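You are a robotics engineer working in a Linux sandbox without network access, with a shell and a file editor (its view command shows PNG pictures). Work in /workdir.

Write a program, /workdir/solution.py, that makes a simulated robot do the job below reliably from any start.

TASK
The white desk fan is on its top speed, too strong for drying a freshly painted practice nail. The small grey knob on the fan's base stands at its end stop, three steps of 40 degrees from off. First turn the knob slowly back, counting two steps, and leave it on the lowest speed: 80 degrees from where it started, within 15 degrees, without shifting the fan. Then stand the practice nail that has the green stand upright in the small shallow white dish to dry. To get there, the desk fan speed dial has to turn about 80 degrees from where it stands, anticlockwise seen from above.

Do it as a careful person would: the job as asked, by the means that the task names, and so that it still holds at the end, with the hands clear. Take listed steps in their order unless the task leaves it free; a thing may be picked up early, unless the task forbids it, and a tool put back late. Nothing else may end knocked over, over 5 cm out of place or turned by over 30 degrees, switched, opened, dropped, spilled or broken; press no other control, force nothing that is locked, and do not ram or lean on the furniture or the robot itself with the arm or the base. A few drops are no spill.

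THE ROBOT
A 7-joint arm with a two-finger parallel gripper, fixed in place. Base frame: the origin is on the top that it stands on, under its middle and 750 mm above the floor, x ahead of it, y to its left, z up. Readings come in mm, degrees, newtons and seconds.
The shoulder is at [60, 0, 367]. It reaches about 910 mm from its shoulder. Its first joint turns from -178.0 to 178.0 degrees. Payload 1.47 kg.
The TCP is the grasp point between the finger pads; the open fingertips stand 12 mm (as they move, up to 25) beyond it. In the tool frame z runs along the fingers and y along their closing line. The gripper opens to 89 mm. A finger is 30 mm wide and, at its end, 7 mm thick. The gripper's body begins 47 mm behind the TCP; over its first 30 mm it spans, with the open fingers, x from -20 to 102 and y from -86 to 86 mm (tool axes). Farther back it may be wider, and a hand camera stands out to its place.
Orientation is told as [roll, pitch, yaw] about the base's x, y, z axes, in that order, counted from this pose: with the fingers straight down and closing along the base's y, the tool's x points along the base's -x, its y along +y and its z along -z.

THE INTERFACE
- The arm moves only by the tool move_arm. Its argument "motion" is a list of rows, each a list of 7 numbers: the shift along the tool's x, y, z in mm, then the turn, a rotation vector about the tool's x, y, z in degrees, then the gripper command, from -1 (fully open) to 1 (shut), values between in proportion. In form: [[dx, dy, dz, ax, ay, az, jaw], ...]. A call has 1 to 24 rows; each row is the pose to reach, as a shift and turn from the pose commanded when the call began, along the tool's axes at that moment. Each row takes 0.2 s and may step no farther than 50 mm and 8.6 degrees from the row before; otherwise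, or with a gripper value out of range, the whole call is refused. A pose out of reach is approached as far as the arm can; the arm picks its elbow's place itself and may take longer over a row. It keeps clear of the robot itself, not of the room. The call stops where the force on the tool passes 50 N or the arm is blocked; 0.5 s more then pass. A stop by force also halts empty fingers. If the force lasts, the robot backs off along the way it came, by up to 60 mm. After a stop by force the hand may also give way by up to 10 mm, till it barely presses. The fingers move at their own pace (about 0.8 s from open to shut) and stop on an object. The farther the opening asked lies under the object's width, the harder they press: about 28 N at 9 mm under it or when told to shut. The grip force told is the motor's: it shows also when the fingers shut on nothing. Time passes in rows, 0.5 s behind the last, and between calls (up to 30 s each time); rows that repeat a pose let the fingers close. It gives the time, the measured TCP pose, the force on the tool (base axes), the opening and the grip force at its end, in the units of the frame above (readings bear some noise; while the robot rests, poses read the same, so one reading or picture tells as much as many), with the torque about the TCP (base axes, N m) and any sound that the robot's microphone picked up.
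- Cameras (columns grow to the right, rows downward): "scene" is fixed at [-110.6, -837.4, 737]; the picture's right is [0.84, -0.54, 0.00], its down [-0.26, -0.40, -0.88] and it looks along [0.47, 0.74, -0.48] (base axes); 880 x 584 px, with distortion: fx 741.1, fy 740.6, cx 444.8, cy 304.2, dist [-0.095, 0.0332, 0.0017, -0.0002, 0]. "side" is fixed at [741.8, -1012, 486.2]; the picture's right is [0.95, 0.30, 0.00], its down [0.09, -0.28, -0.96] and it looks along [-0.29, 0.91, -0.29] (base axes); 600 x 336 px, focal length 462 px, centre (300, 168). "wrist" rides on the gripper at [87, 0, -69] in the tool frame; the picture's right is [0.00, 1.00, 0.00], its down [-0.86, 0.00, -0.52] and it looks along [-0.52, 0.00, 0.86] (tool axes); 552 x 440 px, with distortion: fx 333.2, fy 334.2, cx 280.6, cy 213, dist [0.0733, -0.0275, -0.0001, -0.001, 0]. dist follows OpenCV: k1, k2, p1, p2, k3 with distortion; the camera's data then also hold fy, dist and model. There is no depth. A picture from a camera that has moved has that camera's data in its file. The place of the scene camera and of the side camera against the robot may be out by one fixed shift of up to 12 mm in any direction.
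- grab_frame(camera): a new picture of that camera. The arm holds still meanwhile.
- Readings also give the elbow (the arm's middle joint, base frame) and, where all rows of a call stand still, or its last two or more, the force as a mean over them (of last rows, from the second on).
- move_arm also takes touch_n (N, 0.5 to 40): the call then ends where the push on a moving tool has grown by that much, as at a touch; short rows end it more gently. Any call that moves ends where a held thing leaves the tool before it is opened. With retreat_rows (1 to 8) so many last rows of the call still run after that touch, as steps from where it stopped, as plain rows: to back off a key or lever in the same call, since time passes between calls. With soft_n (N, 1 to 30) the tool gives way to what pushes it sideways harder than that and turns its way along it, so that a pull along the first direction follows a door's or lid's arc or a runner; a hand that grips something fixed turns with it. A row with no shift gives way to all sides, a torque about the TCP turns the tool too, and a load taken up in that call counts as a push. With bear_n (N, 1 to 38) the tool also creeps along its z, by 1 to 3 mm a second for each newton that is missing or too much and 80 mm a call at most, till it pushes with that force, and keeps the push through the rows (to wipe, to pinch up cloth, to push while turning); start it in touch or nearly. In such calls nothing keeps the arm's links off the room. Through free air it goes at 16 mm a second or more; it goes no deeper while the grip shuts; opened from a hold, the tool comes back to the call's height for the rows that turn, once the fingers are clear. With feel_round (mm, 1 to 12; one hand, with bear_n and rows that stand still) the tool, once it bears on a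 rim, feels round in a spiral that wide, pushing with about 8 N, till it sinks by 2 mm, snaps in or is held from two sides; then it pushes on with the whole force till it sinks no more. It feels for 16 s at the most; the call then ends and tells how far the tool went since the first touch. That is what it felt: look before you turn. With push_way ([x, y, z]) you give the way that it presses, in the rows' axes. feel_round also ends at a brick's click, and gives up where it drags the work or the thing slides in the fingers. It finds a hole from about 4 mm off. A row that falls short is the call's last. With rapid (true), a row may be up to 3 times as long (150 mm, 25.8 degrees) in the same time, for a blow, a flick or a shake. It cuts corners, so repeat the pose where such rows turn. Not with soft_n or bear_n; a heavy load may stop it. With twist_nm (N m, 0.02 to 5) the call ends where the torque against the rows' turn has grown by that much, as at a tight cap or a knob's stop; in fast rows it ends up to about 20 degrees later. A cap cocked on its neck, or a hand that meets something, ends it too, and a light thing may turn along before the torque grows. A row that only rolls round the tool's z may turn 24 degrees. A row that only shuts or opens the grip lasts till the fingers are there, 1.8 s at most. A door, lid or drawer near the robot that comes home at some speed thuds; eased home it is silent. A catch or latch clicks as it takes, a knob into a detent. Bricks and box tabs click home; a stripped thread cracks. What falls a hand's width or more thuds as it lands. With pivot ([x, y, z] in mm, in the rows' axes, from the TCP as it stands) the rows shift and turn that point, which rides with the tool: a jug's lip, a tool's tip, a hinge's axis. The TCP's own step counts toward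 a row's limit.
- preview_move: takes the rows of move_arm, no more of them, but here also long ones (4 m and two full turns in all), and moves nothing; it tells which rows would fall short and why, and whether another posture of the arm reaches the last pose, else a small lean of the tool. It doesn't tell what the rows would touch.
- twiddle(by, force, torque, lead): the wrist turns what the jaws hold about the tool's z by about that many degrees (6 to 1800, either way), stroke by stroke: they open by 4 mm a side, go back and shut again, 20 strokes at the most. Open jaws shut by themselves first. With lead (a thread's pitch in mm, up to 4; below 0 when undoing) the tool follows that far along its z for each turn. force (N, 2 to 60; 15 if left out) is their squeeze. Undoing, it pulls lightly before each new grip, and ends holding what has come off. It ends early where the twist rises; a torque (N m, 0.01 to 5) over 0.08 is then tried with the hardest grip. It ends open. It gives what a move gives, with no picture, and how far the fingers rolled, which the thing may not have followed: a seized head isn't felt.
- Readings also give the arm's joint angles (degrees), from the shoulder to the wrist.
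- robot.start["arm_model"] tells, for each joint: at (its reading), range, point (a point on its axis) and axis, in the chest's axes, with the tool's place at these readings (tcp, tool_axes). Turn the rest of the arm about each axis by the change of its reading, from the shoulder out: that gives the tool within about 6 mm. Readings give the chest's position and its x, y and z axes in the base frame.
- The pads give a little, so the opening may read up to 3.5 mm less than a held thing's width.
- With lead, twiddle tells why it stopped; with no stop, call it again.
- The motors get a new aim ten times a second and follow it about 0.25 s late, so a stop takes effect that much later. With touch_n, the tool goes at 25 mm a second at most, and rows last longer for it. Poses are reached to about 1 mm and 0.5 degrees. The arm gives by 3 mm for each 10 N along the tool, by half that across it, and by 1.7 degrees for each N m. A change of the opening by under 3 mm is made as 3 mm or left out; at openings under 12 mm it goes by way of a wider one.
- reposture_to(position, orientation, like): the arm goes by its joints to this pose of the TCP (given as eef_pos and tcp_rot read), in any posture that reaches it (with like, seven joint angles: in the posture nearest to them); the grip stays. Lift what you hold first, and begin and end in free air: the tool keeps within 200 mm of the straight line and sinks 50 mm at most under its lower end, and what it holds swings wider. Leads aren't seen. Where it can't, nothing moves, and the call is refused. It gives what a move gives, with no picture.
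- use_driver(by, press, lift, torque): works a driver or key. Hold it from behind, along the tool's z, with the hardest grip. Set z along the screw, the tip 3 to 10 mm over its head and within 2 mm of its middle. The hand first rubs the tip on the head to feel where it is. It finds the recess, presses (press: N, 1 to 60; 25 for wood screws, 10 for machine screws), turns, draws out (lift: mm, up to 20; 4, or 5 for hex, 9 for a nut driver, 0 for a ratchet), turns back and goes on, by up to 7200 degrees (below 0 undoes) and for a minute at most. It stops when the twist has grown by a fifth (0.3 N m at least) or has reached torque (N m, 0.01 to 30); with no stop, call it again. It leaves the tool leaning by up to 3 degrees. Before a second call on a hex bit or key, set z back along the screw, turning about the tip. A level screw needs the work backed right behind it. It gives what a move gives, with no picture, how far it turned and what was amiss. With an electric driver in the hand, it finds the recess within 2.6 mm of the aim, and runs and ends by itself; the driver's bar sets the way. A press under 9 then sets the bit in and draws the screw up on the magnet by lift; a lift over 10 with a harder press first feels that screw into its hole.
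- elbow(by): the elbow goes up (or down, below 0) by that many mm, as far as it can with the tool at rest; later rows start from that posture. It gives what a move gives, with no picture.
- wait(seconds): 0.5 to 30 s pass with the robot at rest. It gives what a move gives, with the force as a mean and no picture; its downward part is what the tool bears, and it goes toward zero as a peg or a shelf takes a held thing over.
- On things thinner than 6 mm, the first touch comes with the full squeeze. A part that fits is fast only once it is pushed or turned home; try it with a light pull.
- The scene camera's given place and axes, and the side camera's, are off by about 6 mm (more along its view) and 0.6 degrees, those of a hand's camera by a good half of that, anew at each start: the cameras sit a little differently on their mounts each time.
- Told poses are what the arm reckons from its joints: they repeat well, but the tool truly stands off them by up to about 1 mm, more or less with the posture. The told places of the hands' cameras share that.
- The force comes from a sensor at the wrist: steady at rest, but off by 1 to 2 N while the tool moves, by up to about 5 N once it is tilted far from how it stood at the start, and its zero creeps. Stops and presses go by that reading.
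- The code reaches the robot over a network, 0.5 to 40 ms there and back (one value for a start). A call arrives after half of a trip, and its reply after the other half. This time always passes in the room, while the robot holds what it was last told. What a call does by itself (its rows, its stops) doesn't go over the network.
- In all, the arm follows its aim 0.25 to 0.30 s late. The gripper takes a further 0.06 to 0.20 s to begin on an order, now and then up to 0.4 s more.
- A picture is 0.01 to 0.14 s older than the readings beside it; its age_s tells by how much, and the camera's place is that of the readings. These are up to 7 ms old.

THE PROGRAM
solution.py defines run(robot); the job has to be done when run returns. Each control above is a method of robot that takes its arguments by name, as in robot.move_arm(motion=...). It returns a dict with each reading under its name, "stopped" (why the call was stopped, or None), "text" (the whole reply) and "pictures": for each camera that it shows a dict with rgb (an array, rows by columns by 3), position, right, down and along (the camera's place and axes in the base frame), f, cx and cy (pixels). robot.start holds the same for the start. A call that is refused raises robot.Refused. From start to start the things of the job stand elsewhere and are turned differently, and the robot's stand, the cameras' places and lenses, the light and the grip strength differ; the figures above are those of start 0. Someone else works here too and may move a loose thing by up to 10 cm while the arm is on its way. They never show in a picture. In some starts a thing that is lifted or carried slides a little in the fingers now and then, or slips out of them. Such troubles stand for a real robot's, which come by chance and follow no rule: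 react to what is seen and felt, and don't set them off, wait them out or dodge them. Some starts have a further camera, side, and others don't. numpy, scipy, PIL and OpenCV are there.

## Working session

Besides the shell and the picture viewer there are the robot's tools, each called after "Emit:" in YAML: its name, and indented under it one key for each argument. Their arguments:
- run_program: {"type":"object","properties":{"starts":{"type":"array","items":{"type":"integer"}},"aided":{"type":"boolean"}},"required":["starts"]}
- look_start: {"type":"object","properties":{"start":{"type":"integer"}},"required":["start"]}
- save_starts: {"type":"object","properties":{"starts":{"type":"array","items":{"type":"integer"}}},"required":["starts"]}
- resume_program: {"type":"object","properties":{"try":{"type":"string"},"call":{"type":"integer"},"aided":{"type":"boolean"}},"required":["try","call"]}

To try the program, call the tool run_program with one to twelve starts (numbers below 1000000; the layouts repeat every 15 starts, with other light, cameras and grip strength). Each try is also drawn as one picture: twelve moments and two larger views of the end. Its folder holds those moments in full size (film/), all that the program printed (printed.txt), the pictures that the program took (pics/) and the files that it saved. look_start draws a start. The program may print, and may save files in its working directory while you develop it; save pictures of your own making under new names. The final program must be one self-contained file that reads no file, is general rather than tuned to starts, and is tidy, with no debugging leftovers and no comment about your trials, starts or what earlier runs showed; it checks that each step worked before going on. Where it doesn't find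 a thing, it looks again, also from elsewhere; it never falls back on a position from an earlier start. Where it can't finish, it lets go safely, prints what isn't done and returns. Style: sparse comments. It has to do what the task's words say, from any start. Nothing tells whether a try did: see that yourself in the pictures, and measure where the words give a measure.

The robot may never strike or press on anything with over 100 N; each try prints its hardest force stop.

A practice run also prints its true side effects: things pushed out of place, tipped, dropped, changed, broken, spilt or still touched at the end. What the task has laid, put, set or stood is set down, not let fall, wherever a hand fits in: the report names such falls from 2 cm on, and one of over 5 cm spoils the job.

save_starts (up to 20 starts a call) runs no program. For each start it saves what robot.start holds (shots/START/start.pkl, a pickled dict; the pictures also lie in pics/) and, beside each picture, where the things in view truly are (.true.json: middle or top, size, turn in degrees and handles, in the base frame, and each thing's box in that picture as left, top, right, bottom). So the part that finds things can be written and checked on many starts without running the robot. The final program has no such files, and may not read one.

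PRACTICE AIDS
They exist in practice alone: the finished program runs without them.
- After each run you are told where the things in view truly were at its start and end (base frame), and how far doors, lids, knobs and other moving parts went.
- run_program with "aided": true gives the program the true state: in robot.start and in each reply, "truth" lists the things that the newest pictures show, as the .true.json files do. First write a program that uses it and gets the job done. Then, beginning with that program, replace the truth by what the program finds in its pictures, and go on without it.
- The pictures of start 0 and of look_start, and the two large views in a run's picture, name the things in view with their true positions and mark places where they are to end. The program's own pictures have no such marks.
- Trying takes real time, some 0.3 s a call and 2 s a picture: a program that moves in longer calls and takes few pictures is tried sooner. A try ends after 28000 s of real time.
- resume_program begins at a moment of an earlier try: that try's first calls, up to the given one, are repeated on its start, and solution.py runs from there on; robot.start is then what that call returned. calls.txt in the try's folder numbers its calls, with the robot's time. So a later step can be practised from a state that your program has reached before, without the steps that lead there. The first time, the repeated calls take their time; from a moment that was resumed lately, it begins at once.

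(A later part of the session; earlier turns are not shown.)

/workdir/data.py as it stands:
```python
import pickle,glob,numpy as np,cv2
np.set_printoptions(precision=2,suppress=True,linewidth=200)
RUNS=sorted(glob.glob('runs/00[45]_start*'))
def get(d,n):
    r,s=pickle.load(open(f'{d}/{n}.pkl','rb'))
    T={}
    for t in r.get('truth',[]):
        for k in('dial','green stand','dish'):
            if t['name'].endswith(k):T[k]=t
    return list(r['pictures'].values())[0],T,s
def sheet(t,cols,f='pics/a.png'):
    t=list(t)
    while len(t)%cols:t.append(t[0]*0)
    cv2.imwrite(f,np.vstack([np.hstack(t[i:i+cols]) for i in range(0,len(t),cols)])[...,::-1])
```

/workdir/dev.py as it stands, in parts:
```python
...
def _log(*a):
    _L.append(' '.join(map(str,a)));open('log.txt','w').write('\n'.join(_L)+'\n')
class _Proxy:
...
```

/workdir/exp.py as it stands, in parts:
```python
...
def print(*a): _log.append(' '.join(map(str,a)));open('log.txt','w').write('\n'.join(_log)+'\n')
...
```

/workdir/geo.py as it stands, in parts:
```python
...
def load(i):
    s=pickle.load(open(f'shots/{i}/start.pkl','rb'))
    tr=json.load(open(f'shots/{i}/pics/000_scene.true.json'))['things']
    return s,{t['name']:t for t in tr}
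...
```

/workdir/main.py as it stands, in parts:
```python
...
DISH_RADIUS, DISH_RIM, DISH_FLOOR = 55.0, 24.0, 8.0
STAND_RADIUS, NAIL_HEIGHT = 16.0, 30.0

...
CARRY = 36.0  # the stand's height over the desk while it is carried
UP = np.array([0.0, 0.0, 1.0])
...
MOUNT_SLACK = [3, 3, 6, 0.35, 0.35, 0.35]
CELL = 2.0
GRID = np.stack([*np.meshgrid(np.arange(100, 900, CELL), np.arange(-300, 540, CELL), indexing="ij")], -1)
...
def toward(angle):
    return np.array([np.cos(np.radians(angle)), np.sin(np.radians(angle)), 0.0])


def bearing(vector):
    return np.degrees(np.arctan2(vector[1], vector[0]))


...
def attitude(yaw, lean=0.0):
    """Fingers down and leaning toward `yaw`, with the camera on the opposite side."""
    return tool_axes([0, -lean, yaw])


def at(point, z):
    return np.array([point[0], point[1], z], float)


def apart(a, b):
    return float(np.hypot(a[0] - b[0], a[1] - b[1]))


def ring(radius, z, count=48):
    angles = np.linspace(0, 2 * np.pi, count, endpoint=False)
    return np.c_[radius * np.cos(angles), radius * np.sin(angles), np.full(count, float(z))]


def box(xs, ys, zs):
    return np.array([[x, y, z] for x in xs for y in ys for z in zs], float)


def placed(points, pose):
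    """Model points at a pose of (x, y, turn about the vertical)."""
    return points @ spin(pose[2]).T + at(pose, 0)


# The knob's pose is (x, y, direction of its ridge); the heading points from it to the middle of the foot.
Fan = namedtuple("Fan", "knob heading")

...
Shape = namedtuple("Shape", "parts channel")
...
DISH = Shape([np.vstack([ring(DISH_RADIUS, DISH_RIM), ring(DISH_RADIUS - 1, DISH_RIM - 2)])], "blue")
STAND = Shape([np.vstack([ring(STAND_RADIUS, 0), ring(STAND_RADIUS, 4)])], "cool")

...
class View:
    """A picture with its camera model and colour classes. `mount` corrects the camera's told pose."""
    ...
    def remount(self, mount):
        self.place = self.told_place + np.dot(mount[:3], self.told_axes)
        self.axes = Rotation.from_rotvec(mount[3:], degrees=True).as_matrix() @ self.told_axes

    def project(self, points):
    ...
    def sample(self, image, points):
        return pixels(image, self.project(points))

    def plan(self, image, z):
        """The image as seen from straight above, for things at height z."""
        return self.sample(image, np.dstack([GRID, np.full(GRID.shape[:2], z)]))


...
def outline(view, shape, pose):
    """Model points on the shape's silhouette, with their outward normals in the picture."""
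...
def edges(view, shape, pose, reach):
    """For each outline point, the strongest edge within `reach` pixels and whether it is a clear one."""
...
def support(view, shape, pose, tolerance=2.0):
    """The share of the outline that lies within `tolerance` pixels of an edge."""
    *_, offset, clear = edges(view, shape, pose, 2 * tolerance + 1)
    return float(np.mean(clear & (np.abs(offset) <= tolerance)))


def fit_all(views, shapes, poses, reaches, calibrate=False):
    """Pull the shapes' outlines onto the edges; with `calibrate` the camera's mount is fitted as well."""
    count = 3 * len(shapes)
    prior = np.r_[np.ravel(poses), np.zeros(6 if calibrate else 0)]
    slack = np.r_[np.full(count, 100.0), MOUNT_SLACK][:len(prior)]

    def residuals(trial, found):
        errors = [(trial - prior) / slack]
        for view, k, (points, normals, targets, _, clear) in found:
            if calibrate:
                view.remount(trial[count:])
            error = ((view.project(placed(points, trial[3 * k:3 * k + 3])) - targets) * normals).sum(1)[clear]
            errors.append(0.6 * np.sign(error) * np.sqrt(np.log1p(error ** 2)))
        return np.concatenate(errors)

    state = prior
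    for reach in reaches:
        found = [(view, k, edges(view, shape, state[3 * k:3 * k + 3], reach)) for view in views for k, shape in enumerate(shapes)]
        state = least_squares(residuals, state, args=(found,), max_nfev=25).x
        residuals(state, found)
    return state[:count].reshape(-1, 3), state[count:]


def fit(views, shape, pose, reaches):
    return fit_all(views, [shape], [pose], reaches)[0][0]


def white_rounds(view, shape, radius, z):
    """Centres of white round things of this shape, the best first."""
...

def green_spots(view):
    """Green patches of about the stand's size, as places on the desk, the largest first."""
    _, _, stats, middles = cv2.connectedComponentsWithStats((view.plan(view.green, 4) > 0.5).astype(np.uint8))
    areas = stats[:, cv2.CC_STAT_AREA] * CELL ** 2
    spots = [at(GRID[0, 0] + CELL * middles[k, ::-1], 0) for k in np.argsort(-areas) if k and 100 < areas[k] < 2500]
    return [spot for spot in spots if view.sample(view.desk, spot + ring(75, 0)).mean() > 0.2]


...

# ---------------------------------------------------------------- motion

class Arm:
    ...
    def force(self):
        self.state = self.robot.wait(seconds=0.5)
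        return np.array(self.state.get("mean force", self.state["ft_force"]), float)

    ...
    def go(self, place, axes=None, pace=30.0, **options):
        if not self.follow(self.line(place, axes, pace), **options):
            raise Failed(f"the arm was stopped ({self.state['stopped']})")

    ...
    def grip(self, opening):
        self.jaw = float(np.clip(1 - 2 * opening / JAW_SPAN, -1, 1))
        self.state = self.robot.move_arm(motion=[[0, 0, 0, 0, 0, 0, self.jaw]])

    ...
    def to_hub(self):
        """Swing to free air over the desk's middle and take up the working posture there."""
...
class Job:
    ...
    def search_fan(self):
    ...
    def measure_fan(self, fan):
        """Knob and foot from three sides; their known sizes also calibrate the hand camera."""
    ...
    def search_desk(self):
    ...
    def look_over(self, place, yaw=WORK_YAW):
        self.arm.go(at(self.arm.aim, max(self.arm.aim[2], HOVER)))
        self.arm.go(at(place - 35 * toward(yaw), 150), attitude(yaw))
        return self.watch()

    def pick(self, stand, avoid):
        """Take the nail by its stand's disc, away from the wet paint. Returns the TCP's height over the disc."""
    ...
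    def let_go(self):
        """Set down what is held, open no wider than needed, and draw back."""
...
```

```bash
cd /workdir && cat > drop1.py <<'E'

def run(robot):
    robot=_Proxy(robot);job=Job(robot);arm=job.arm
    def truth():
        r=robot.grab_frame(camera='wrist');T={}
        for t in r['truth']:
            if t['name'].endswith('green stand'):T['n']=t
            if t['name'].endswith('dish'):T['d']=t
        return T
    arm.to_hub();job.measure_fan(job.search_fan())
    stand=job.search_desk()
    rng=np.random.default_rng(int(abs(robot.start['eef_pos'][0]*10)))
    for it in range(8):
        for _ in range(3):
            try: h=job.pick(stand,[]);break
            except Failed:
                job.let_go();stand=job.search_desk()
        else: return
        r=rng.uniform(24,62) if it else rng.uniform(50,66);a=rng.uniform(30,150)
        P=at(job.dish+r*toward(a),h+CARRY)
        arm.go(at(arm.aim,h+CARRY),pace=8.);arm.go(P,pace=15.)
        arm.grip(44);job.holding=False;arm.force();job.let_go()
        job.look_over(P);T=truth()
        n,d=np.array(T['n']['centre']),np.array(T['d']['centre'])
        _log('DROP',round(r),'-> r',round(apart(n,d)),'z',n[2],{k:v for k,v in T['n'].items() if k not in('name','box','centre')})
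        for y in(50,90,130):
            arm.go(at(n-35*toward(y),130),attitude(y));pic=robot.grab_frame(camera='wrist');_pk.dump((pic,job.mount),open(f'drop{it}_{y}.pkl','wb'))
        if T['n']['tilt']>8: return
        stand=job.search_desk()
E
cat main.py dev.py drop1.py > solution.py
```

```text
(no output)
```

Emit:
run_program:
  starts: [0,11,5,9]
  aided: true

```text
start 0: the program ran to its end; ended at 55 s after 42 calls; force stops 0; side effects: green tip tipped; practice nail on a green stand was let fall 3 cm into its place; picture: runs/008_start0/film.png
truly, at the start (base frame, mm): desk fan speed dial middle [635.0, 303.0, 48.0], turned to 120.0 degrees (shut 0.0, open 120.0); practice nail on a green stand middle [376.0, 122.0, 16.0], turned -36.0 degrees; trinket dish middle [443.0, -28.0, 12.0], turned 47.0 degrees
truly, at the end (base frame, mm): desk fan speed dial middle [635.0, 303.0, 48.0], turned to 120.0 degrees (shut 0.0, open 120.0); practice nail on a green stand middle [440.0, 78.0, 11.0], turned 5.0 degrees; trinket dish middle [443.0, -28.0, 12.0], turned 47.0 degrees; practice nail on a black stand middle [275.0, 182.0, 16.0], turned 90.0 degrees; blue gel pot lid middle [349.0, 265.0, 19.0], turned 14.0 degrees; blue gel pot middle [349.0, 265.0, 11.0], turned 14.0 degrees; practice nail on a white stand middle [220.0, 182.0, 16.0], turned 90.0 degrees; pink gel pot lid middle [287.0, 273.0, 19.0], turned 2.0 degrees; kettle switch middle [417.0, 338.0, 38.0], turned to 0.0 degrees (shut 0.0, open 14.0); pink gel pot middle [287.0, 273.0, 11.0], turned 2.0 degrees; red gel pot lid middle [225.0, 265.0, 19.0], turned -10.0 degrees; red gel pot middle [225.0, 265.0, 11.0], turned -10.0 degrees; desk fan vanes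 middle [651.0, 324.0, 266.0], turned to 257091.8 degrees (shut 0.0, open 180.0); desk fan middle [671.0, 361.0, 201.0], turned -30.0 degrees; blue set large nail clipper lever middle [126.0, 197.0, 7.0], turned to -0.0 degrees (shut 0.0, open 174.0); kettle middle [393.0, 435.0, 114.0], turned 0.0 degrees
truly, parts that move: desk fan speed dial turns from 0 (shut) to 120 (open) degrees: 120 at the start, 120 to 120 on the way, 120 at the end; desk fan vanes turns from 0 (shut) to 180 (open) degrees: 35277.1 at the start, 35277.1 to 257092 on the way, 257092 at the end; kettle switch turns from 0 (shut) to 14 (open) degrees: 0 at the start, 0 to 0 on the way, 0 at the end; kettle lid turns from 0 (shut) to 82 (open) degrees: -0 at the start, -0 to -0 on the way, -0 at the end; blue case clasp button slides from 0 (shut) to 2 (open) mm: -0 at the start, -0 to -0 on the way, -0 at the end; blue set large clipper elastic slides from 0 (shut) to 6 (open) mm: 2.4 at the start, 2.4 to 2.4 on the way, 2.4 at the end; blue set large nail clipper lever turns from 0 (shut) to 174 (open) degrees: -0 at the start, -0 to -0 on the way, -0 at the end; blue manicure case lid turns from 0 (shut) to 180 (open) degrees: 180 at the start, 180 to 180 on the way, 180 at the end

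start 11: the program ran to its end; ended at 63 s after 43 calls; force stops 0; side effects: green tip tipped; picture: runs/008_start11/film.png
truly, at the start (base frame, mm): desk fan speed dial middle [635.0, 303.0, 48.0], turned to 120.0 degrees (shut 0.0, open 120.0); practice nail on a green stand middle [450.0, 181.0, 16.0], turned -78.0 degrees; trinket dish middle [595.0, 23.0, 12.0], turned 119.0 degrees; sixty second key middle [167.0, 395.0, 88.0], slid to -0.0 (shut 0.0, open 2.0); kettle lid middle [365.0, 436.0, 215.0], turned to -0.0 degrees (shut 0.0, open 82.0); thirty second key middle [73.0, 395.0, 88.0], slid to -0.0 (shut 0.0, open 2.0); nail lamp middle [120.0, 425.0, 44.0], turned 0.0 degrees; red gel pot lid middle [225.0, 265.0, 19.0], turned -10.0 degrees; pink gel pot lid middle [287.0, 273.0, 19.0], turned 2.0 degrees; red gel pot middle [225.0, 265.0, 11.0], turned -10.0 degrees; pink gel pot middle [287.0, 273.0, 11.0], turned 2.0 degrees; kettle middle [393.0, 435.0, 114.0], turned 0.0 degrees; blue gel pot lid middle [349.0, 265.0, 19.0], turned 14.0 degrees; ear pick middle [100.0, 295.0, 1.0], turned -15.0 degrees; blue gel pot middle [349.0, 265.0, 11.0], turned 14.0 degrees; blue case clasp button middle [144.0, 208.0, 8.0], slid to -0.0 (shut 0.0, open 2.0)
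truly, at the end (base frame, mm): desk fan speed dial middle [635.0, 303.0, 48.0], turned to 120.0 degrees (shut 0.0, open 120.0); practice nail on a green stand middle [579.0, 23.0, 19.0], turned -7.0 degrees; trinket dish middle [595.0, 23.0, 12.0], turned 119.0 degrees; desk fan vanes middle [651.0, 324.0, 266.0], turned to 290655.4 degrees (shut 0.0, open 180.0); desk fan middle [671.0, 361.0, 201.0], turned -30.0 degrees; blue gel pot lid middle [349.0, 265.0, 19.0], turned 14.0 degrees; blue gel pot middle [349.0, 265.0, 11.0], turned 14.0 degrees; practice nail on a black stand middle [275.0, 182.0, 16.0], turned 90.0 degrees; kettle switch middle [417.0, 338.0, 38.0], turned to 0.0 degrees (shut 0.0, open 14.0); pink gel pot lid middle [287.0, 273.0, 19.0], turned 2.0 degrees; pink gel pot middle [287.0, 273.0, 11.0], turned 2.0 degrees; practice nail on a white stand middle [220.0, 182.0, 16.0], turned 90.0 degrees
truly, parts that move: desk fan speed dial turns from 0 (shut) to 120 (open) degrees: 120 at the start, 120 to 120 on the way, 120 at the end; sixty second key slides from 0 (shut) to 2 (open) mm: -0 at the start, -0 to -0 on the way, -0 at the end; kettle lid turns from 0 (shut) to 82 (open) degrees: -0 at the start, -0 to -0 on the way, -0 at the end; thirty second key slides from 0 (shut) to 2 (open) mm: -0 at the start, -0 to -0 on the way, -0 at the end; blue case clasp button slides from 0 (shut) to 2 (open) mm: -0 at the start, -0 to -0 on the way, -0 at the end; desk fan vanes turns from 0 (shut) to 180 (open) degrees: 48936.5 at the start, 48936.5 to 290655 on the way, 290655 at the end; kettle switch turns from 0 (shut) to 14 (open) degrees: 0 at the start, 0 to 0 on the way, 0 at the end

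start 5: the program ran to its end; ended at 68 s after 50 calls; force stops 0; side effects: green tip tipped; picture: runs/008_start5/film.png
truly, at the start (base frame, mm): desk fan speed dial middle [585.0, 303.0, 48.0], turned to 120.0 degrees (shut 0.0, open 120.0); practice nail on a green stand middle [310.0, 165.0, 16.0], turned -163.0 degrees; trinket dish middle [624.0, 2.0, 12.0], turned 106.0 degrees; desk fan vanes middle [601.0, 324.0, 266.0], turned to 27392.0 degrees (shut 0.0, open 180.0)
truly, at the end (base frame, mm): desk fan speed dial middle [585.0, 303.0, 48.0], turned to 120.0 degrees (shut 0.0, open 120.0); practice nail on a green stand middle [682.0, 82.0, 11.0], turned 144.0 degrees; trinket dish middle [624.0, 2.0, 12.0], turned 106.0 degrees; desk fan middle [621.0, 361.0, 201.0], turned -30.0 degrees; desk fan vanes middle [601.0, 324.0, 266.0], turned to 312186.6 degrees (shut 0.0, open 180.0)
truly, parts that move: desk fan speed dial turns from 0 (shut) to 120 (open) degrees: 120 at the start, 120 to 120 on the way, 120 at the end; desk fan vanes turns from 0 (shut) to 180 (open) degrees: 27392 at the start, 27392 to 312187 on the way, 312187 at the end; kettle switch turns from 0 (shut) to 14 (open) degrees: 0 at the start, 0 to 0 on the way, 0 at the end; kettle lid turns from 0 (shut) to 82 (open) degrees: -0 at the start, -0 to -0 on the way, -0 at the end; blue case clasp button slides from 0 (shut) to 2 (open) mm: -0 at the start, -0 to -0 on the way, -0 at the end; blue set large clipper elastic slides from 0 (shut) to 6 (open) mm: 2.4 at the start, 2.4 to 2.4 on the way, 2.4 at the end; blue set large nail clipper lever turns from 0 (shut) to 174 (open) degrees: -0 at the start, -0 to -0 on the way, -0 at the end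; blue set large nail clipper jaw turns from 0 (shut) to 2 (open) degrees: -0 at the start, -0 to -0 on the way, -0 at the end

start 9: the program crashed; ended at 71 s after 53 calls; force stops 0; side effects: none; picture: runs/008_start9/film.png
truly, at the start (base frame, mm): desk fan speed dial middle [685.0, 303.0, 48.0], turned to 120.0 degrees (shut 0.0, open 120.0); practice nail on a green stand middle [405.0, 82.0, 16.0], turned -41.0 degrees; trinket dish middle [619.0, 77.0, 12.0], turned 55.0 degrees
truly, at the end (base frame, mm): desk fan speed dial middle [685.0, 303.0, 48.0], turned to 120.0 degrees (shut 0.0, open 120.0); practice nail on a green stand middle [662.0, 136.0, 16.0], turned 26.0 degrees; trinket dish middle [619.0, 77.0, 12.0], turned 55.0 degrees; practice nail on a black stand middle [325.0, 182.0, 16.0], turned 90.0 degrees
truly, parts that move: desk fan speed dial turns from 0 (shut) to 120 (open) degrees: 120 at the start, 120 to 120 on the way, 120 at the end; desk fan vanes turns from 0 (shut) to 180 (open) degrees: 35951.7 at the start, 35951.7 to 316308 on the way, 316308 at the end; kettle switch turns from 0 (shut) to 14 (open) degrees: 0 at the start, 0 to 0 on the way, 0 at the end; kettle lid turns from 0 (shut) to 82 (open) degrees: -0 at the start, -0 to -0 on the way, -0 at the end; blue case clasp button slides from 0 (shut) to 2 (open) mm: -0 at the start, -0 to -0 on the way, -0 at the end; blue set large clipper elastic slides from 0 (shut) to 6 (open) mm: 2.4 at the start, 2.4 to 2.4 on the way, 2.4 at the end; blue set large nail clipper lever turns from 0 (shut) to 174 (open) degrees: -0 at the start, -0 to -0 on the way, -0 at the end; blue set large nail clipper jaw turns from 0 (shut) to 2 (open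) degrees: -0 at the start, -0 to -0 on the way, -0 at the end
Traceback (most recent call last):
  File "solution.py", line 648, in run
    stand=job.search_desk()
  File "solution.py", line 612, in g
    try: r=f(*a,**k)
           ~^^^^^^^^
  File "solution.py", line 471, in search_desk
    raise Failed("the dish was not found" if self.dish is None else "the green stand was not found upright")
<run_path>.Failed: the green stand was not found upright
```

```bash
cd /workdir && grep -E 'DROP|FAILED' runs/008_*/log.txt | cut -c1-220
```

```text
runs/008_start0/log.txt:DROP 60 -> r 106 z 11.0 {'size': [32.0, 32.0, 31.0], 'yaw': 5.0, 'tilt': 111, 'foot_top_z': [-9.0, 32.0]}
runs/008_start11/log.txt:DROP 52 -> r 16 z 19.0 {'size': [32.0, 32.0, 31.0], 'yaw': -7.0, 'tilt': 111, 'foot_top_z': [-1.0, 40.0]}
runs/008_start5/log.txt:DROP 57 -> r 99 z 11.0 {'size': [32.0, 32.0, 31.0], 'yaw': 144.0, 'tilt': 111, 'foot_top_z': [-9.0, 32.0]}
runs/008_start9/log.txt:DROP 59 -> r 73 z 16.0 {'size': [32.0, 32.0, 31.0], 'yaw': 26.0, 'tilt': 0, 'foot_top_z': [0.0, 31.0]}
runs/008_start9/log.txt:search_desk FAILED the green stand was not found upright
```

```bash
cd /workdir && ls runs | tail -5 && cat > t3.py <<'E'
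import pickle,glob,numpy as np,cv2
from data import sheet
import main as m
t=[]
for d in sorted(glob.glob('runs/008_*')):
    for y in(50,90,130):
        r,mount=pickle.load(open(f'{d}/drop0_{y}.pkl','rb'))
        p=r['pictures']['wrist'];v=m.View(p,mount)
        n=[x for x in r['truth'] if x['name'].endswith('green stand')][0]
        u=v.project(np.array(n['centre'])).astype(int)
        im=cv2.getRectSubPix(p['rgb'],(160,160),(float(u[0]),float(u[1])))
        t.append(cv2.resize(im,None,fx=2,fy=2,interpolation=cv2.INTER_CUBIC))
sheet(t,6)
E
python t3.py; tail -22 runs/008_start9/log.txt | cut -c1-120
```

```text
007_start43
008_start0
008_start11
008_start5
008_start9
  #37 move 7 53.4 [639.1, 110.1, 129.6] [ 0  0 50] F [-0.2, -0.3, -0.1] w 88.8 [ 38  43 -32  97  29  48 123]  
  #38 pic wrist
  #39 move 7 55.3 [662.0, 102.0, 129.5] [ 0  0 90] F [0.1, -0.1, 0.0] w 88.8 [ 29  44 -24  91  22  49  87]  
  #40 pic wrist
  #41 move 7 57.2 [684.6, 110.4, 129.9] [  0   0 130] F [0.0, 0.0, -0.1] w 88.8 [ 22  46 -16  84  14  51  52]  
  #42 pic wrist
  #43 move 8 59.3 [684.2, 110.7, 320.5] [  0   0 130] F [0.1, 0.0, -0.4] w 88.8 [ 23  35 -20  71  11  76  54]  
  #44 move 10 62.0 [469.9, -39.1, 340.4] [  0   0 116] F [-0.1, -0.2, -0.1] w 88.8 [ 22 -13 -26 127  -6  65  64]  
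  #45 repo 0 63.3 [469.8, -39.8, 340.1] [ 0  0 90] F [-0.1, -0.1, -0.3] w 88.8 [ 40 -16 -42 127 -12  66  94]  
  #46 move 2 64.2 [469.9, -39.8, 340.3] [ 0  0 90] F [-0.01, -0.09, -0.25] w 88.8 [ 40 -16 -42 127 -12  66  94]  
  #47 pic wrist
watch -> None dish [619.6  73.9   0. ]
  #48 move 7 66.3 [389.8, 100.0, 320.4] [ 0  0 90] F [0.1, -0.3, -0.1] w 88.8 [ 44 -26 -24 141 -12  64 117]  
  #49 pic wrist
watch -> None dish [619.5  73.4   0. ]
  #50 move 9 68.7 [590.0, -19.7, 319.7] [ 0  0 90] F [-0.1, -0.3, -0.1] w 88.8 [ 36  16 -43 103  11  65  80]  
  #51 pic wrist
watch -> None dish [619.5  74.2   0. ]
  #52 move 10 71.4 [359.5, -119.9, 339.8] [ 0  0 75] F [0.1, -0.4, 0.1] w 88.8 [ 22 -38 -37 142 -23  72 104]  
  #53 pic wrist
watch -> None dish [618.8  72.9   0. ]
search_desk FAILED the green stand was not found upright
```

View /workdir/pics/a.png

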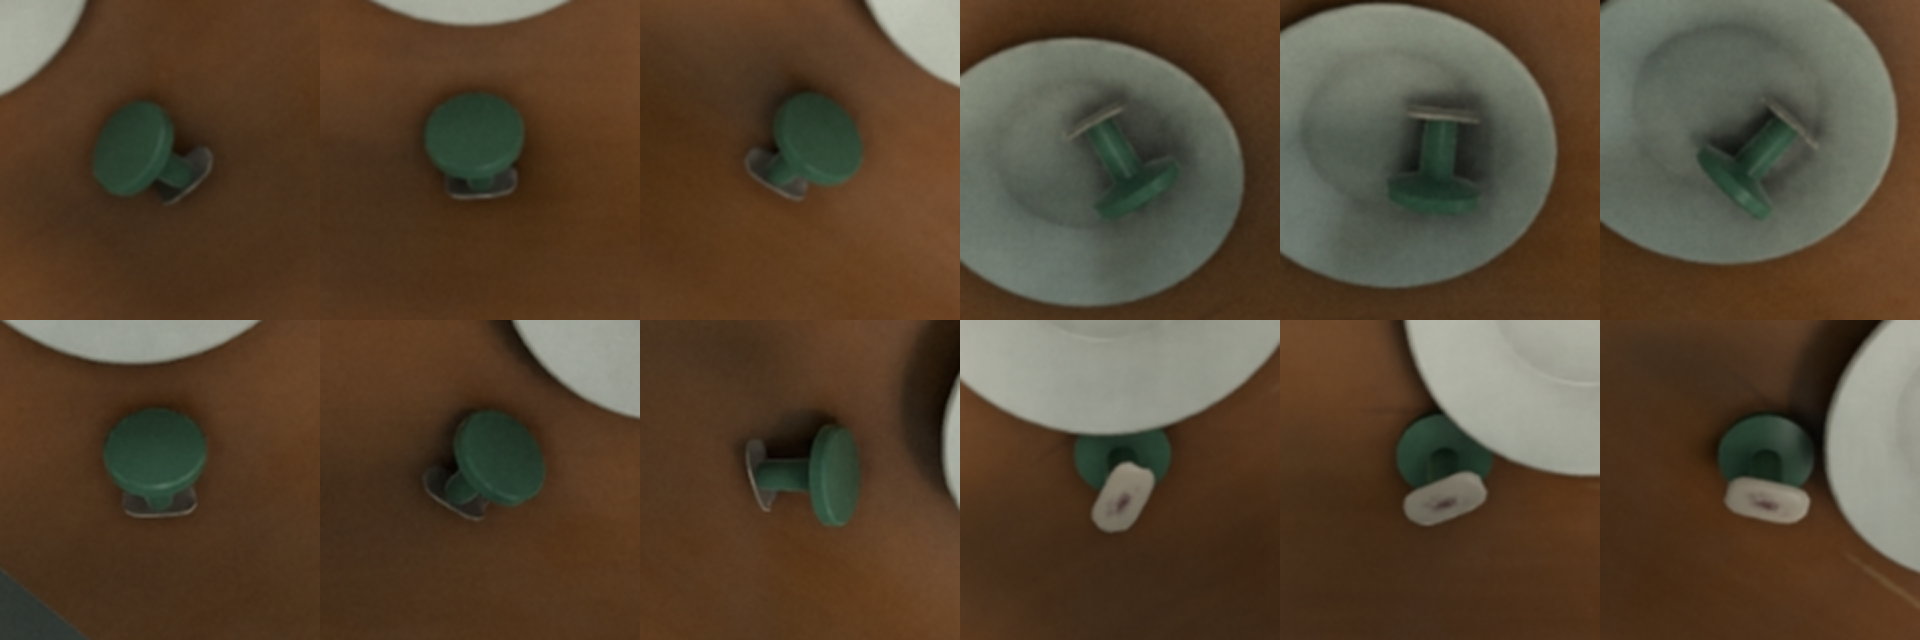

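```bash
cd /workdir && cat > t1.py <<'E'
from data import *
import main as m
s=pickle.load(open('shots/0/start.pkl','rb'));print(s['arm_model']['range'])
t=[]
for d in RUNS:
    for n in('survey2','n190','n85','n_end'):
        p,T,s=get(d,n);v=m.View(p);sp=m.green_spots(v)
        for q in sp:
            if m.apart(q,T['green stand']['centre'])>25:
                u=v.project(q+[0,0,4]);print(d[-2:],n,q,v.sample(v.desk,q+m.ring(75,0)).mean(),v.sample(v.desk|v.white,q+m.ring(30,0)).mean(),v.sample(v.desk,q+m.ring(30,0)).mean())
                im=p['rgb'].copy();cv2.circle(im,tuple(u.astype(int)),14,(255,0,0),1);t.append(im)
sheet(t[:3],3)
E
python t1.py
```

```text
[[-175.0, 175.0], [-116.0, 118.0], [-175.0, 175.0], [-3.0, 181.0], [-175.0, 175.0], [-95.0, 178.0], [-175.0, 175.0]]Traceback (most recent call last):
  File "/workdir/t1.py", line 12, in <module>
    sheet(t[:3],3)
    ~~~~~^^^^^^^^^
  File "/workdir/data.py", line 14, in sheet
    cv2.imwrite(f,np.vstack([np.hstack(t[i:i+cols]) for i in range(0,len(t),cols)])[...,::-1])
                  ~~~~~~~~~^^^^^^^^^^^^^^^^^^^^^^^^^^^^^^^^^^^^^^^^^^^^^^^^^^^^^^^^
    return _nx.concatenate(arrs, 0, dtype=dtype, casting=casting)
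           ~~~~~~~~~~~~~~~^^^^^^^^^^^^^^^^^^^^^^^^^^^^^^^^^^^^^^^
ValueError: need at least one array to concatenate
```

View /workdir/pics/a.png

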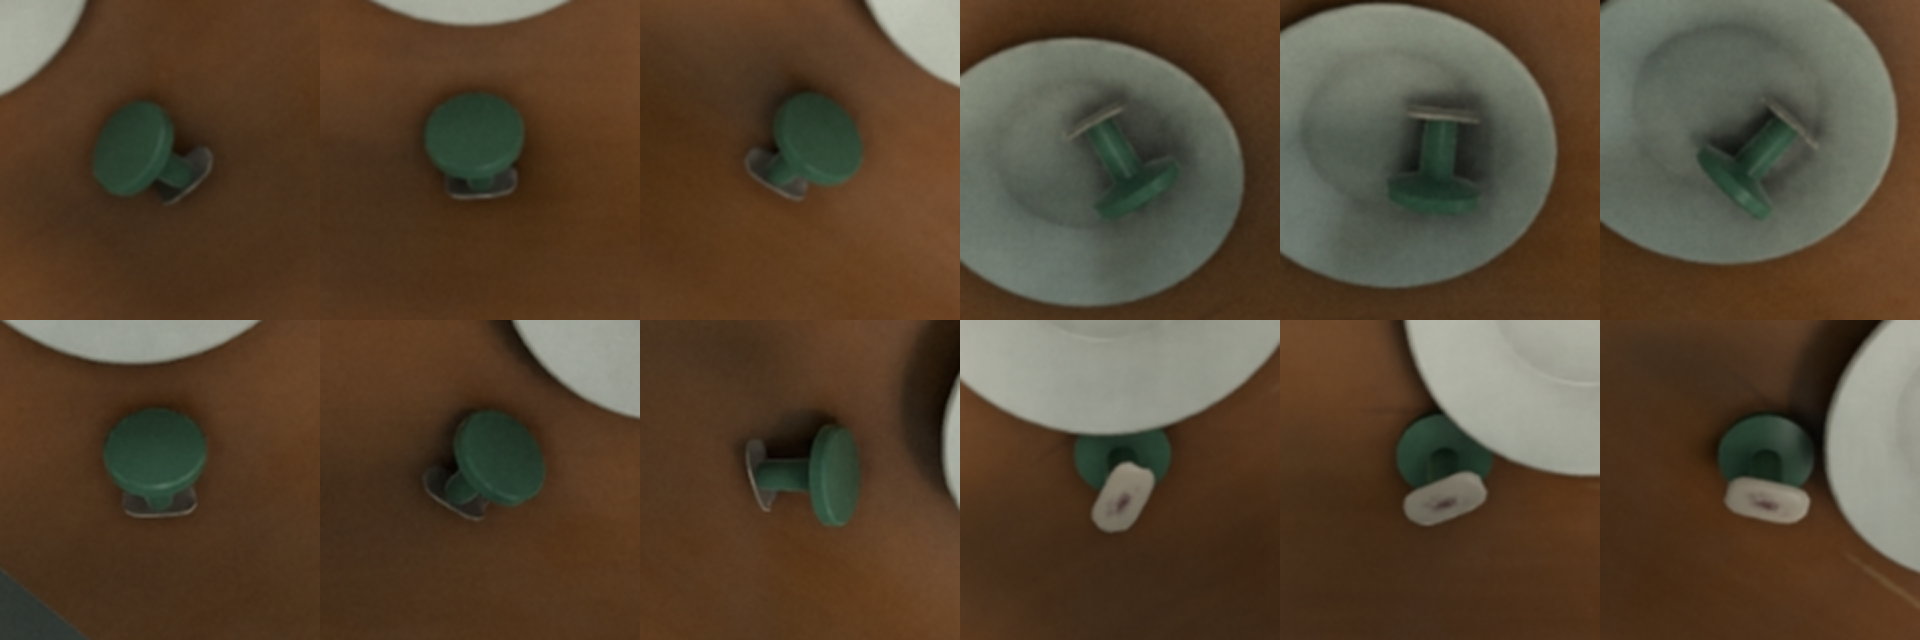

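```bash
cd /workdir && cp main.py main_v1.py && python - <<'E'
s=open('main.py').read()
a=s.index("def placed(");b=s.index("# The knob's pose")
s=s[:a]+'''def placed(points, pose):
    """Model points at a pose of (x, y, turn), which may go on with (z, tilt toward that turn)."""
    x, y, turn, z, tilt = (*pose, 0.0, 0.0)[:5]
    return Rotation.from_euler("yz", [tilt, turn], degrees=True).apply(points) + [x, y, z]


'''+s[b:]
s=s.replace('''STAND = Shape([np.vstack([ring(STAND_RADIUS, 0), ring(STAND_RADIUS, 4)])], "cool")''','''STAND = Shape([np.vstack([ring(STAND_RADIUS, -2), ring(STAND_RADIUS, 2)]), np.vstack([ring(5, 2, 16), ring(5, 26, 16)])], "cool")''')
a=s.index("def fit_all(");b=s.index("def fit(")
s=s[:a]+'''def fit_all(views, shapes, poses, reaches, calibrate=False):
    """Pull the shapes' outlines onto the edges; with `calibrate` the camera's mount is fitted as well."""
    count = np.size(poses)
    prior = np.r_[np.ravel(poses), np.zeros(6 if calibrate else 0)]
    slack = np.r_[np.full(count, 100.0), MOUNT_SLACK][:len(prior)]

    def split(state):
        return state[:count].reshape(len(shapes), -1), state[count:]

    def residuals(trial, found):
        trial_poses, mount = split(trial)
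        errors = [(trial - prior) / slack]
        for view, k, (points, normals, targets, _, clear) in found:
            if calibrate:
                view.remount(mount)
            error = ((view.project(placed(points, trial_poses[k])) - targets) * normals).sum(1)[clear]
            errors.append(0.6 * np.sign(error) * np.sqrt(np.log1p(error ** 2)))
        return np.concatenate(errors)

    state = prior
    for reach in reaches:
        found = [(view, k, edges(view, shapes[k], pose, reach)) for view in views for k, pose in enumerate(split(state)[0])]
        state = least_squares(residuals, state, args=(found,), max_nfev=25).x
        residuals(state, found)
    return split(state)


'''+s[b:]
a=s.index("def green_spots(");b=s.index("# ---------------------------------------------------------------- motion")
s=s[:a]+'''def green_spot(view):
    """The middle of the largest green patch on the desk that could be the stand."""
    green = cv2.morphologyEx((view.plan(view.green, 8) > 0.5).astype(np.uint8), cv2.MORPH_CLOSE, np.ones((7, 7), np.uint8))
    _, _, stats, middles = cv2.connectedComponentsWithStats(green)
    areas = stats[:, cv2.CC_STAT_AREA] * CELL ** 2
    spots = [at(GRID[0, 0] + CELL * middles[k, ::-1], 8) for k in np.argsort(-areas) if k and 100 < areas[k] < 3500]
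    return next((spot for spot in spots if view.sample(view.desk, spot + ring(80, -8)).mean() > 0.2), None)


def fit_stand(views, spots):
    """The stand's pose, upright or fallen, from the green spot in each view; None if nothing fits."""
    rays = [(spot - view.place) / np.linalg.norm(spot - view.place) for view, spot in zip(views, spots)]
    across = [np.eye(3) - np.outer(ray, ray) for ray in rays]
    middle = np.linalg.solve(sum(across), sum(a @ spot for a, spot in zip(across, spots)))
    poses = []
    for turn, tilt in [(turn, 15) for turn in range(0, 360, 120)] + [(turn, FALLEN_TILT) for turn in range(0, 360, 45)]:
        x, y, z = middle - placed(4 * UP, (0, 0, turn, 0, tilt))
        poses.append(fit(views, STAND, (x, y, turn, z, tilt), (12, 7, 4, 2)))

    def match(pose):
        inside = placed(np.vstack([ring(13, 0), ring(2, 12, 8), ring(2, 18, 8)]), pose)
        return [support(view, STAND, pose, 1.5) * view.sample(view.green, inside).mean() for view in views]

    best = max(poses, key=lambda pose: sum(match(pose)))
    DBG[:]=[(np.round(p,0),np.round(match(p),2)) for p in sorted(poses,key=lambda pose: -sum(match(pose)))]
    axis = placed(UP, best) - placed(0 * UP, best)
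    if min(match(best)) < 0.1:
        return None
    return np.array([best[0], best[1], bearing(axis), best[3], np.degrees(np.arccos(np.clip(axis[2], -1, 1)))])


'''+s[b:]
s=s.replace("STAND_RADIUS, NAIL_HEIGHT = 16.0, 30.0","STAND_RADIUS, FALLEN_TILT = 16.0, 111.0")
open('main.py','w').write(s)
E
cat > t3.py <<'E'
import pickle,glob,numpy as np,cv2,time
from data import sheet
import main as m
m.DBG=[]
t=[]
for d in sorted(glob.glob('runs/008_*')):
    vs=[];ims=[]
    for y in(50,90,130):
        r,mount=pickle.load(open(f'{d}/drop0_{y}.pkl','rb'))
        p=r['pictures']['wrist'];vs.append(m.View(p,mount));ims.append(p['rgb'])
        n=[x for x in r['truth'] if x['name'].endswith('green stand')][0]
    t0=time.process_time()
    pose=m.fit_stand(vs,[m.green_spot(v) for v in vs])
    print(pose,m.placed(13.5*m.UP,pose),n['centre'],n['yaw'],n['tilt'],round(time.process_time()-t0,1));print('   ',*[f'{a[2]:.0f},{a[4]:.0f}:{b}' for a,b in m.DBG[:7]])
    for v,im in zip(vs,ims):
        u=v.project(np.array(n['centre'])).astype(int)
        im=cv2.resize(cv2.getRectSubPix(im,(101,101),(float(u[0]),float(u[1]))),None,fx=3,fy=3,interpolation=cv2.INTER_CUBIC)
        for q in v.project(m.placed(m.outline(v,m.STAND,pose)[0],pose)): cv2.circle(im,tuple(np.round((q-u+50)*3+1).astype(int)),1,(255,0,0),-1)
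        t.append(im)
sheet(t,6)
E
python t3.py
```

```text
[442.5   65.68  95.46  14.93 111.28] [441.3   78.2   10.03] [440.0, 78.0, 11.0] 5.0 111 1.3
    95,111:[0.96 0.89 0.95] 95,111:[0.97 0.89 0.94] 95,111:[0.96 0.89 0.94] 275,68:[0.48 0.63 0.53] 290,17:[0.35 0.62 0.35] 0,-2:[0.18 0.84 0.23] 147,1:[0.16 0.85 0.22]
[581.45  34.2  -97.    23.16 114.97] [579.96  22.05  17.46] [579.0, 23.0, 19.0] -7.0 111 1.4
    263,115:[0.79 0.82 0.9 ] 261,120:[0.75 0.82 0.86] 268,114:[0.76 0.77 0.73] 46,108:[0.24 0.3  0.21] 121,110:[0.25 0.28 0.14] 104,123:[0.27 0.21 0.18] 225,13:[0.19 0.27 0.15]
[675.67  71.49  54.67  13.68 111.61] [682.93  81.73   8.71] [682.0, 82.0, 11.0] 144.0 111 1.3
    55,112:[0.95 0.93 0.93] 54,111:[0.95 0.93 0.93] 54,112:[0.95 0.93 0.93] 234,68:[0.64 0.5  0.41] -9,29:[0.34 0.89 0.15] 240,7:[0.68 0.25 0.22] 291,58:[0.3  0.33 0.31]
[660.69 135.36 101.44   1.66 178.35] [660.61 135.74 -11.84] [662.0, 136.0, 16.0] 26.0 0 1.3
    101,178:[0.21 0.34 0.6 ] 68,162:[0.28 0.28 0.56] 109,146:[0.25 0.27 0.5 ] 27,18:[0.23 0.38 0.34] 276,13:[0.17 0.27 0.5 ] 108,7:[0.18 0.25 0.36] 163,133:[0.2  0.29 0.29]
```

View /workdir/pics/a.png

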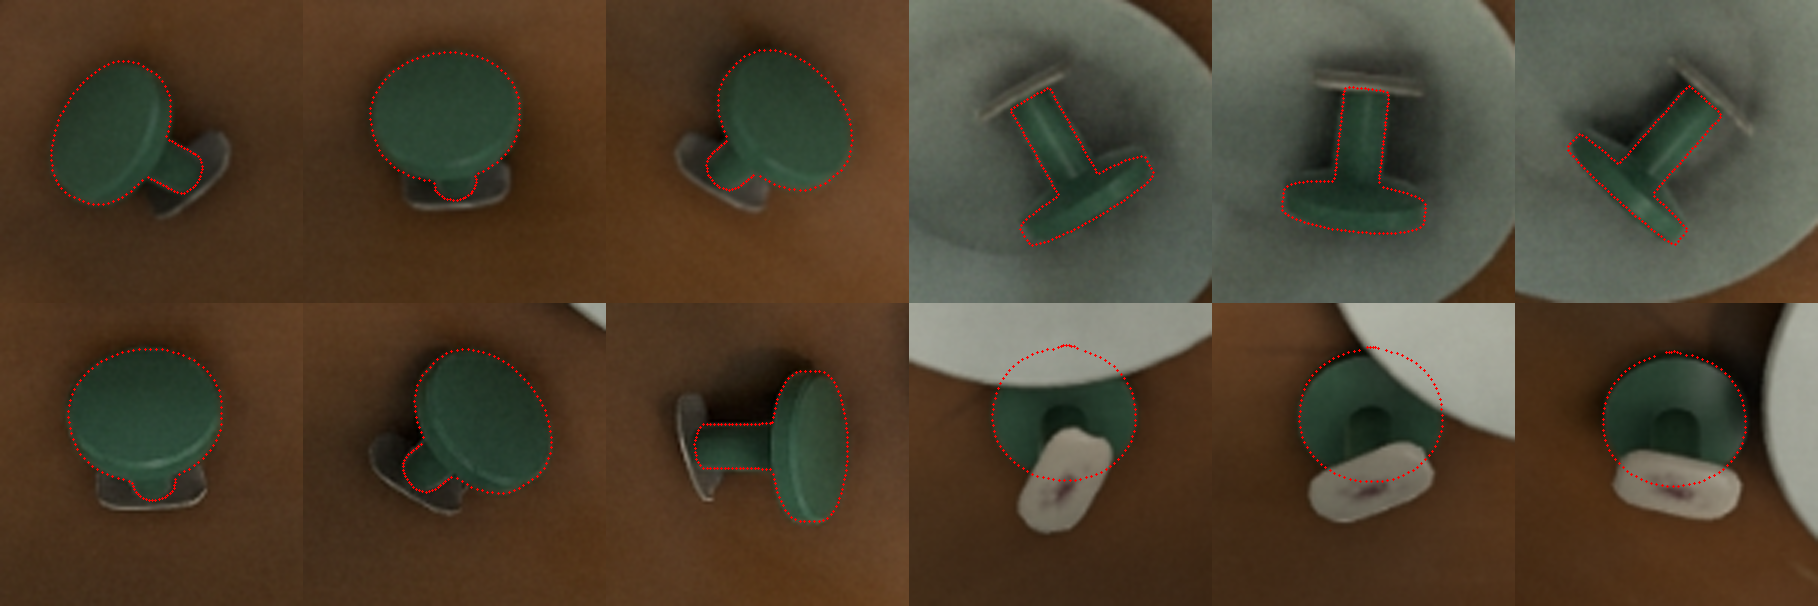

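```bash
cd /workdir && python - <<'E'
s=open('main.py').read()
s=s.replace('''STAND = Shape([np.vstack([ring(STAND_RADIUS, -2), ring(STAND_RADIUS, 2)]), np.vstack([ring(5, 2, 16), ring(5, 26, 16)])], "cool")''',
'''DISC = Shape([np.vstack([ring(STAND_RADIUS, -2), ring(STAND_RADIUS, 2)])], "cool")
STAND = Shape(DISC.parts + [np.vstack([ring(5, 2, 16), ring(5, 26, 16)])], "cool")
NAIL = ring(14, 28)''')
a=s.index("def fit_stand(");b=s.index("# ---------------------------------------------------------------- motion")
s=s[:a]+'''def green_overlap(view, pose):
    """How well the stand at this pose accounts for the green around it; the nail may hide some."""
    def drawn(*parts):
        mask = np.zeros(view.green.shape, np.uint8)
        for part in parts:
            cv2.fillConvexPoly(mask, cv2.convexHull(view.project(part).round().astype(np.int32)), 1)
        return mask > 0

    stand = drawn(*[placed(part, pose) for part in STAND.parts])
    green = view.green & drawn(placed(box(*[(-35, 35)] * 3), pose))
    return (green & stand).sum() / max((green | (stand & ~drawn(placed(NAIL, pose)))).sum(), 50)


def fit_stand(views, spots):
    """The pose of the stand's disc, upright or fallen, from its green spot in each view; None if nothing fits."""
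    rays = [(spot - view.place) / np.linalg.norm(spot - view.place) for view, spot in zip(views, spots)]
    across = [np.eye(3) - np.outer(ray, ray) for ray in rays]
    middle = np.linalg.solve(sum(across), sum(a @ spot for a, spot in zip(across, spots)))
    poses = []
    for shape, tilt, turns in ((DISC, 5, 4), (STAND, FALLEN_TILT, 8)):
        for turn in np.arange(turns) * 360 / turns:
            x, y, z = middle - placed(3 * UP, (0, 0, turn, 0, tilt))
            pose = fit(views, shape, (x, y, turn, z, tilt), (12, 7, 4, 2))
            axis = placed(UP, pose) - placed(0 * UP, pose)
            pose[2], pose[4] = bearing(axis), np.degrees(np.arccos(np.clip(axis[2], -1, 1)))
            if -6 < pose[3] < 45 and pose[3] + 28 * axis[2] > -6:
                poses.append(pose)
    best = max(poses, key=lambda pose: sum(green_overlap(view, pose) for view in views), default=None)
    DBG[:]=[(np.round(p,0),np.round([green_overlap(view, p) for view in views],2)) for p in sorted(poses,key=lambda pose: -sum(green_overlap(view, pose) for view in views))]
    return best if best is not None and min(green_overlap(view, best) for view in views) > 0.5 else None


'''+s[b:]
open('main.py','w').write(s)
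E
python t3.py
```

```text
[442.5   65.68  95.41  14.93 111.26] [441.31  78.2   10.04] [440.0, 78.0, 11.0] 5.0 111 1.3
    95,111:[0.88 0.9  0.87] 95,111:[0.88 0.9  0.87] 95,111:[0.87 0.9  0.87] -85,69:[0.72 0.89 0.8 ] 180,1:[0.73 0.88 0.77] 115,5:[0.72 0.89 0.77] 116,4:[0.72 0.89 0.77]
[581.45  34.22 -96.96  23.23 115.23] [579.97  22.09  17.48] [579.0, 23.0, 19.0] -7.0 111 1.4
    -97,115:[0.9  0.89 0.9 ] -95,112:[0.89 0.89 0.88] -99,120:[0.82 0.84 0.84] -55,40:[0.48 0.72 0.85] 145,81:[0.6  0.66 0.62] 47,109:[0.55 0.62 0.59] 121,110:[0.58 0.63 0.52]
[675.66  71.49  54.43  13.68 111.52] [682.97  81.7    8.73] [682.0, 82.0, 11.0] 144.0 111 1.3
    54,112:[0.93 0.9  0.82] 54,111:[0.93 0.9  0.82] 55,112:[0.92 0.9  0.82] 26,5:[0.89 0.77 0.57] 42,5:[0.89 0.77 0.56] 28,4:[0.88 0.77 0.56] -126,68:[0.91 0.82 0.49]
[660.7  135.43  67.3    1.5    0.54] [660.75 135.54  15.  ] [662.0, 136.0, 16.0] 26.0 0 1.3
    67,1:[0.61 0.77 0.84] -99,1:[0.61 0.76 0.83] -7,4:[0.59 0.75 0.83] -4,3:[0.59 0.75 0.83] -105,44:[0.59 0.74 0.7 ] -84,101:[0.34 0.62 0.49] -53,116:[0.42 0.36 0.3 ]
```

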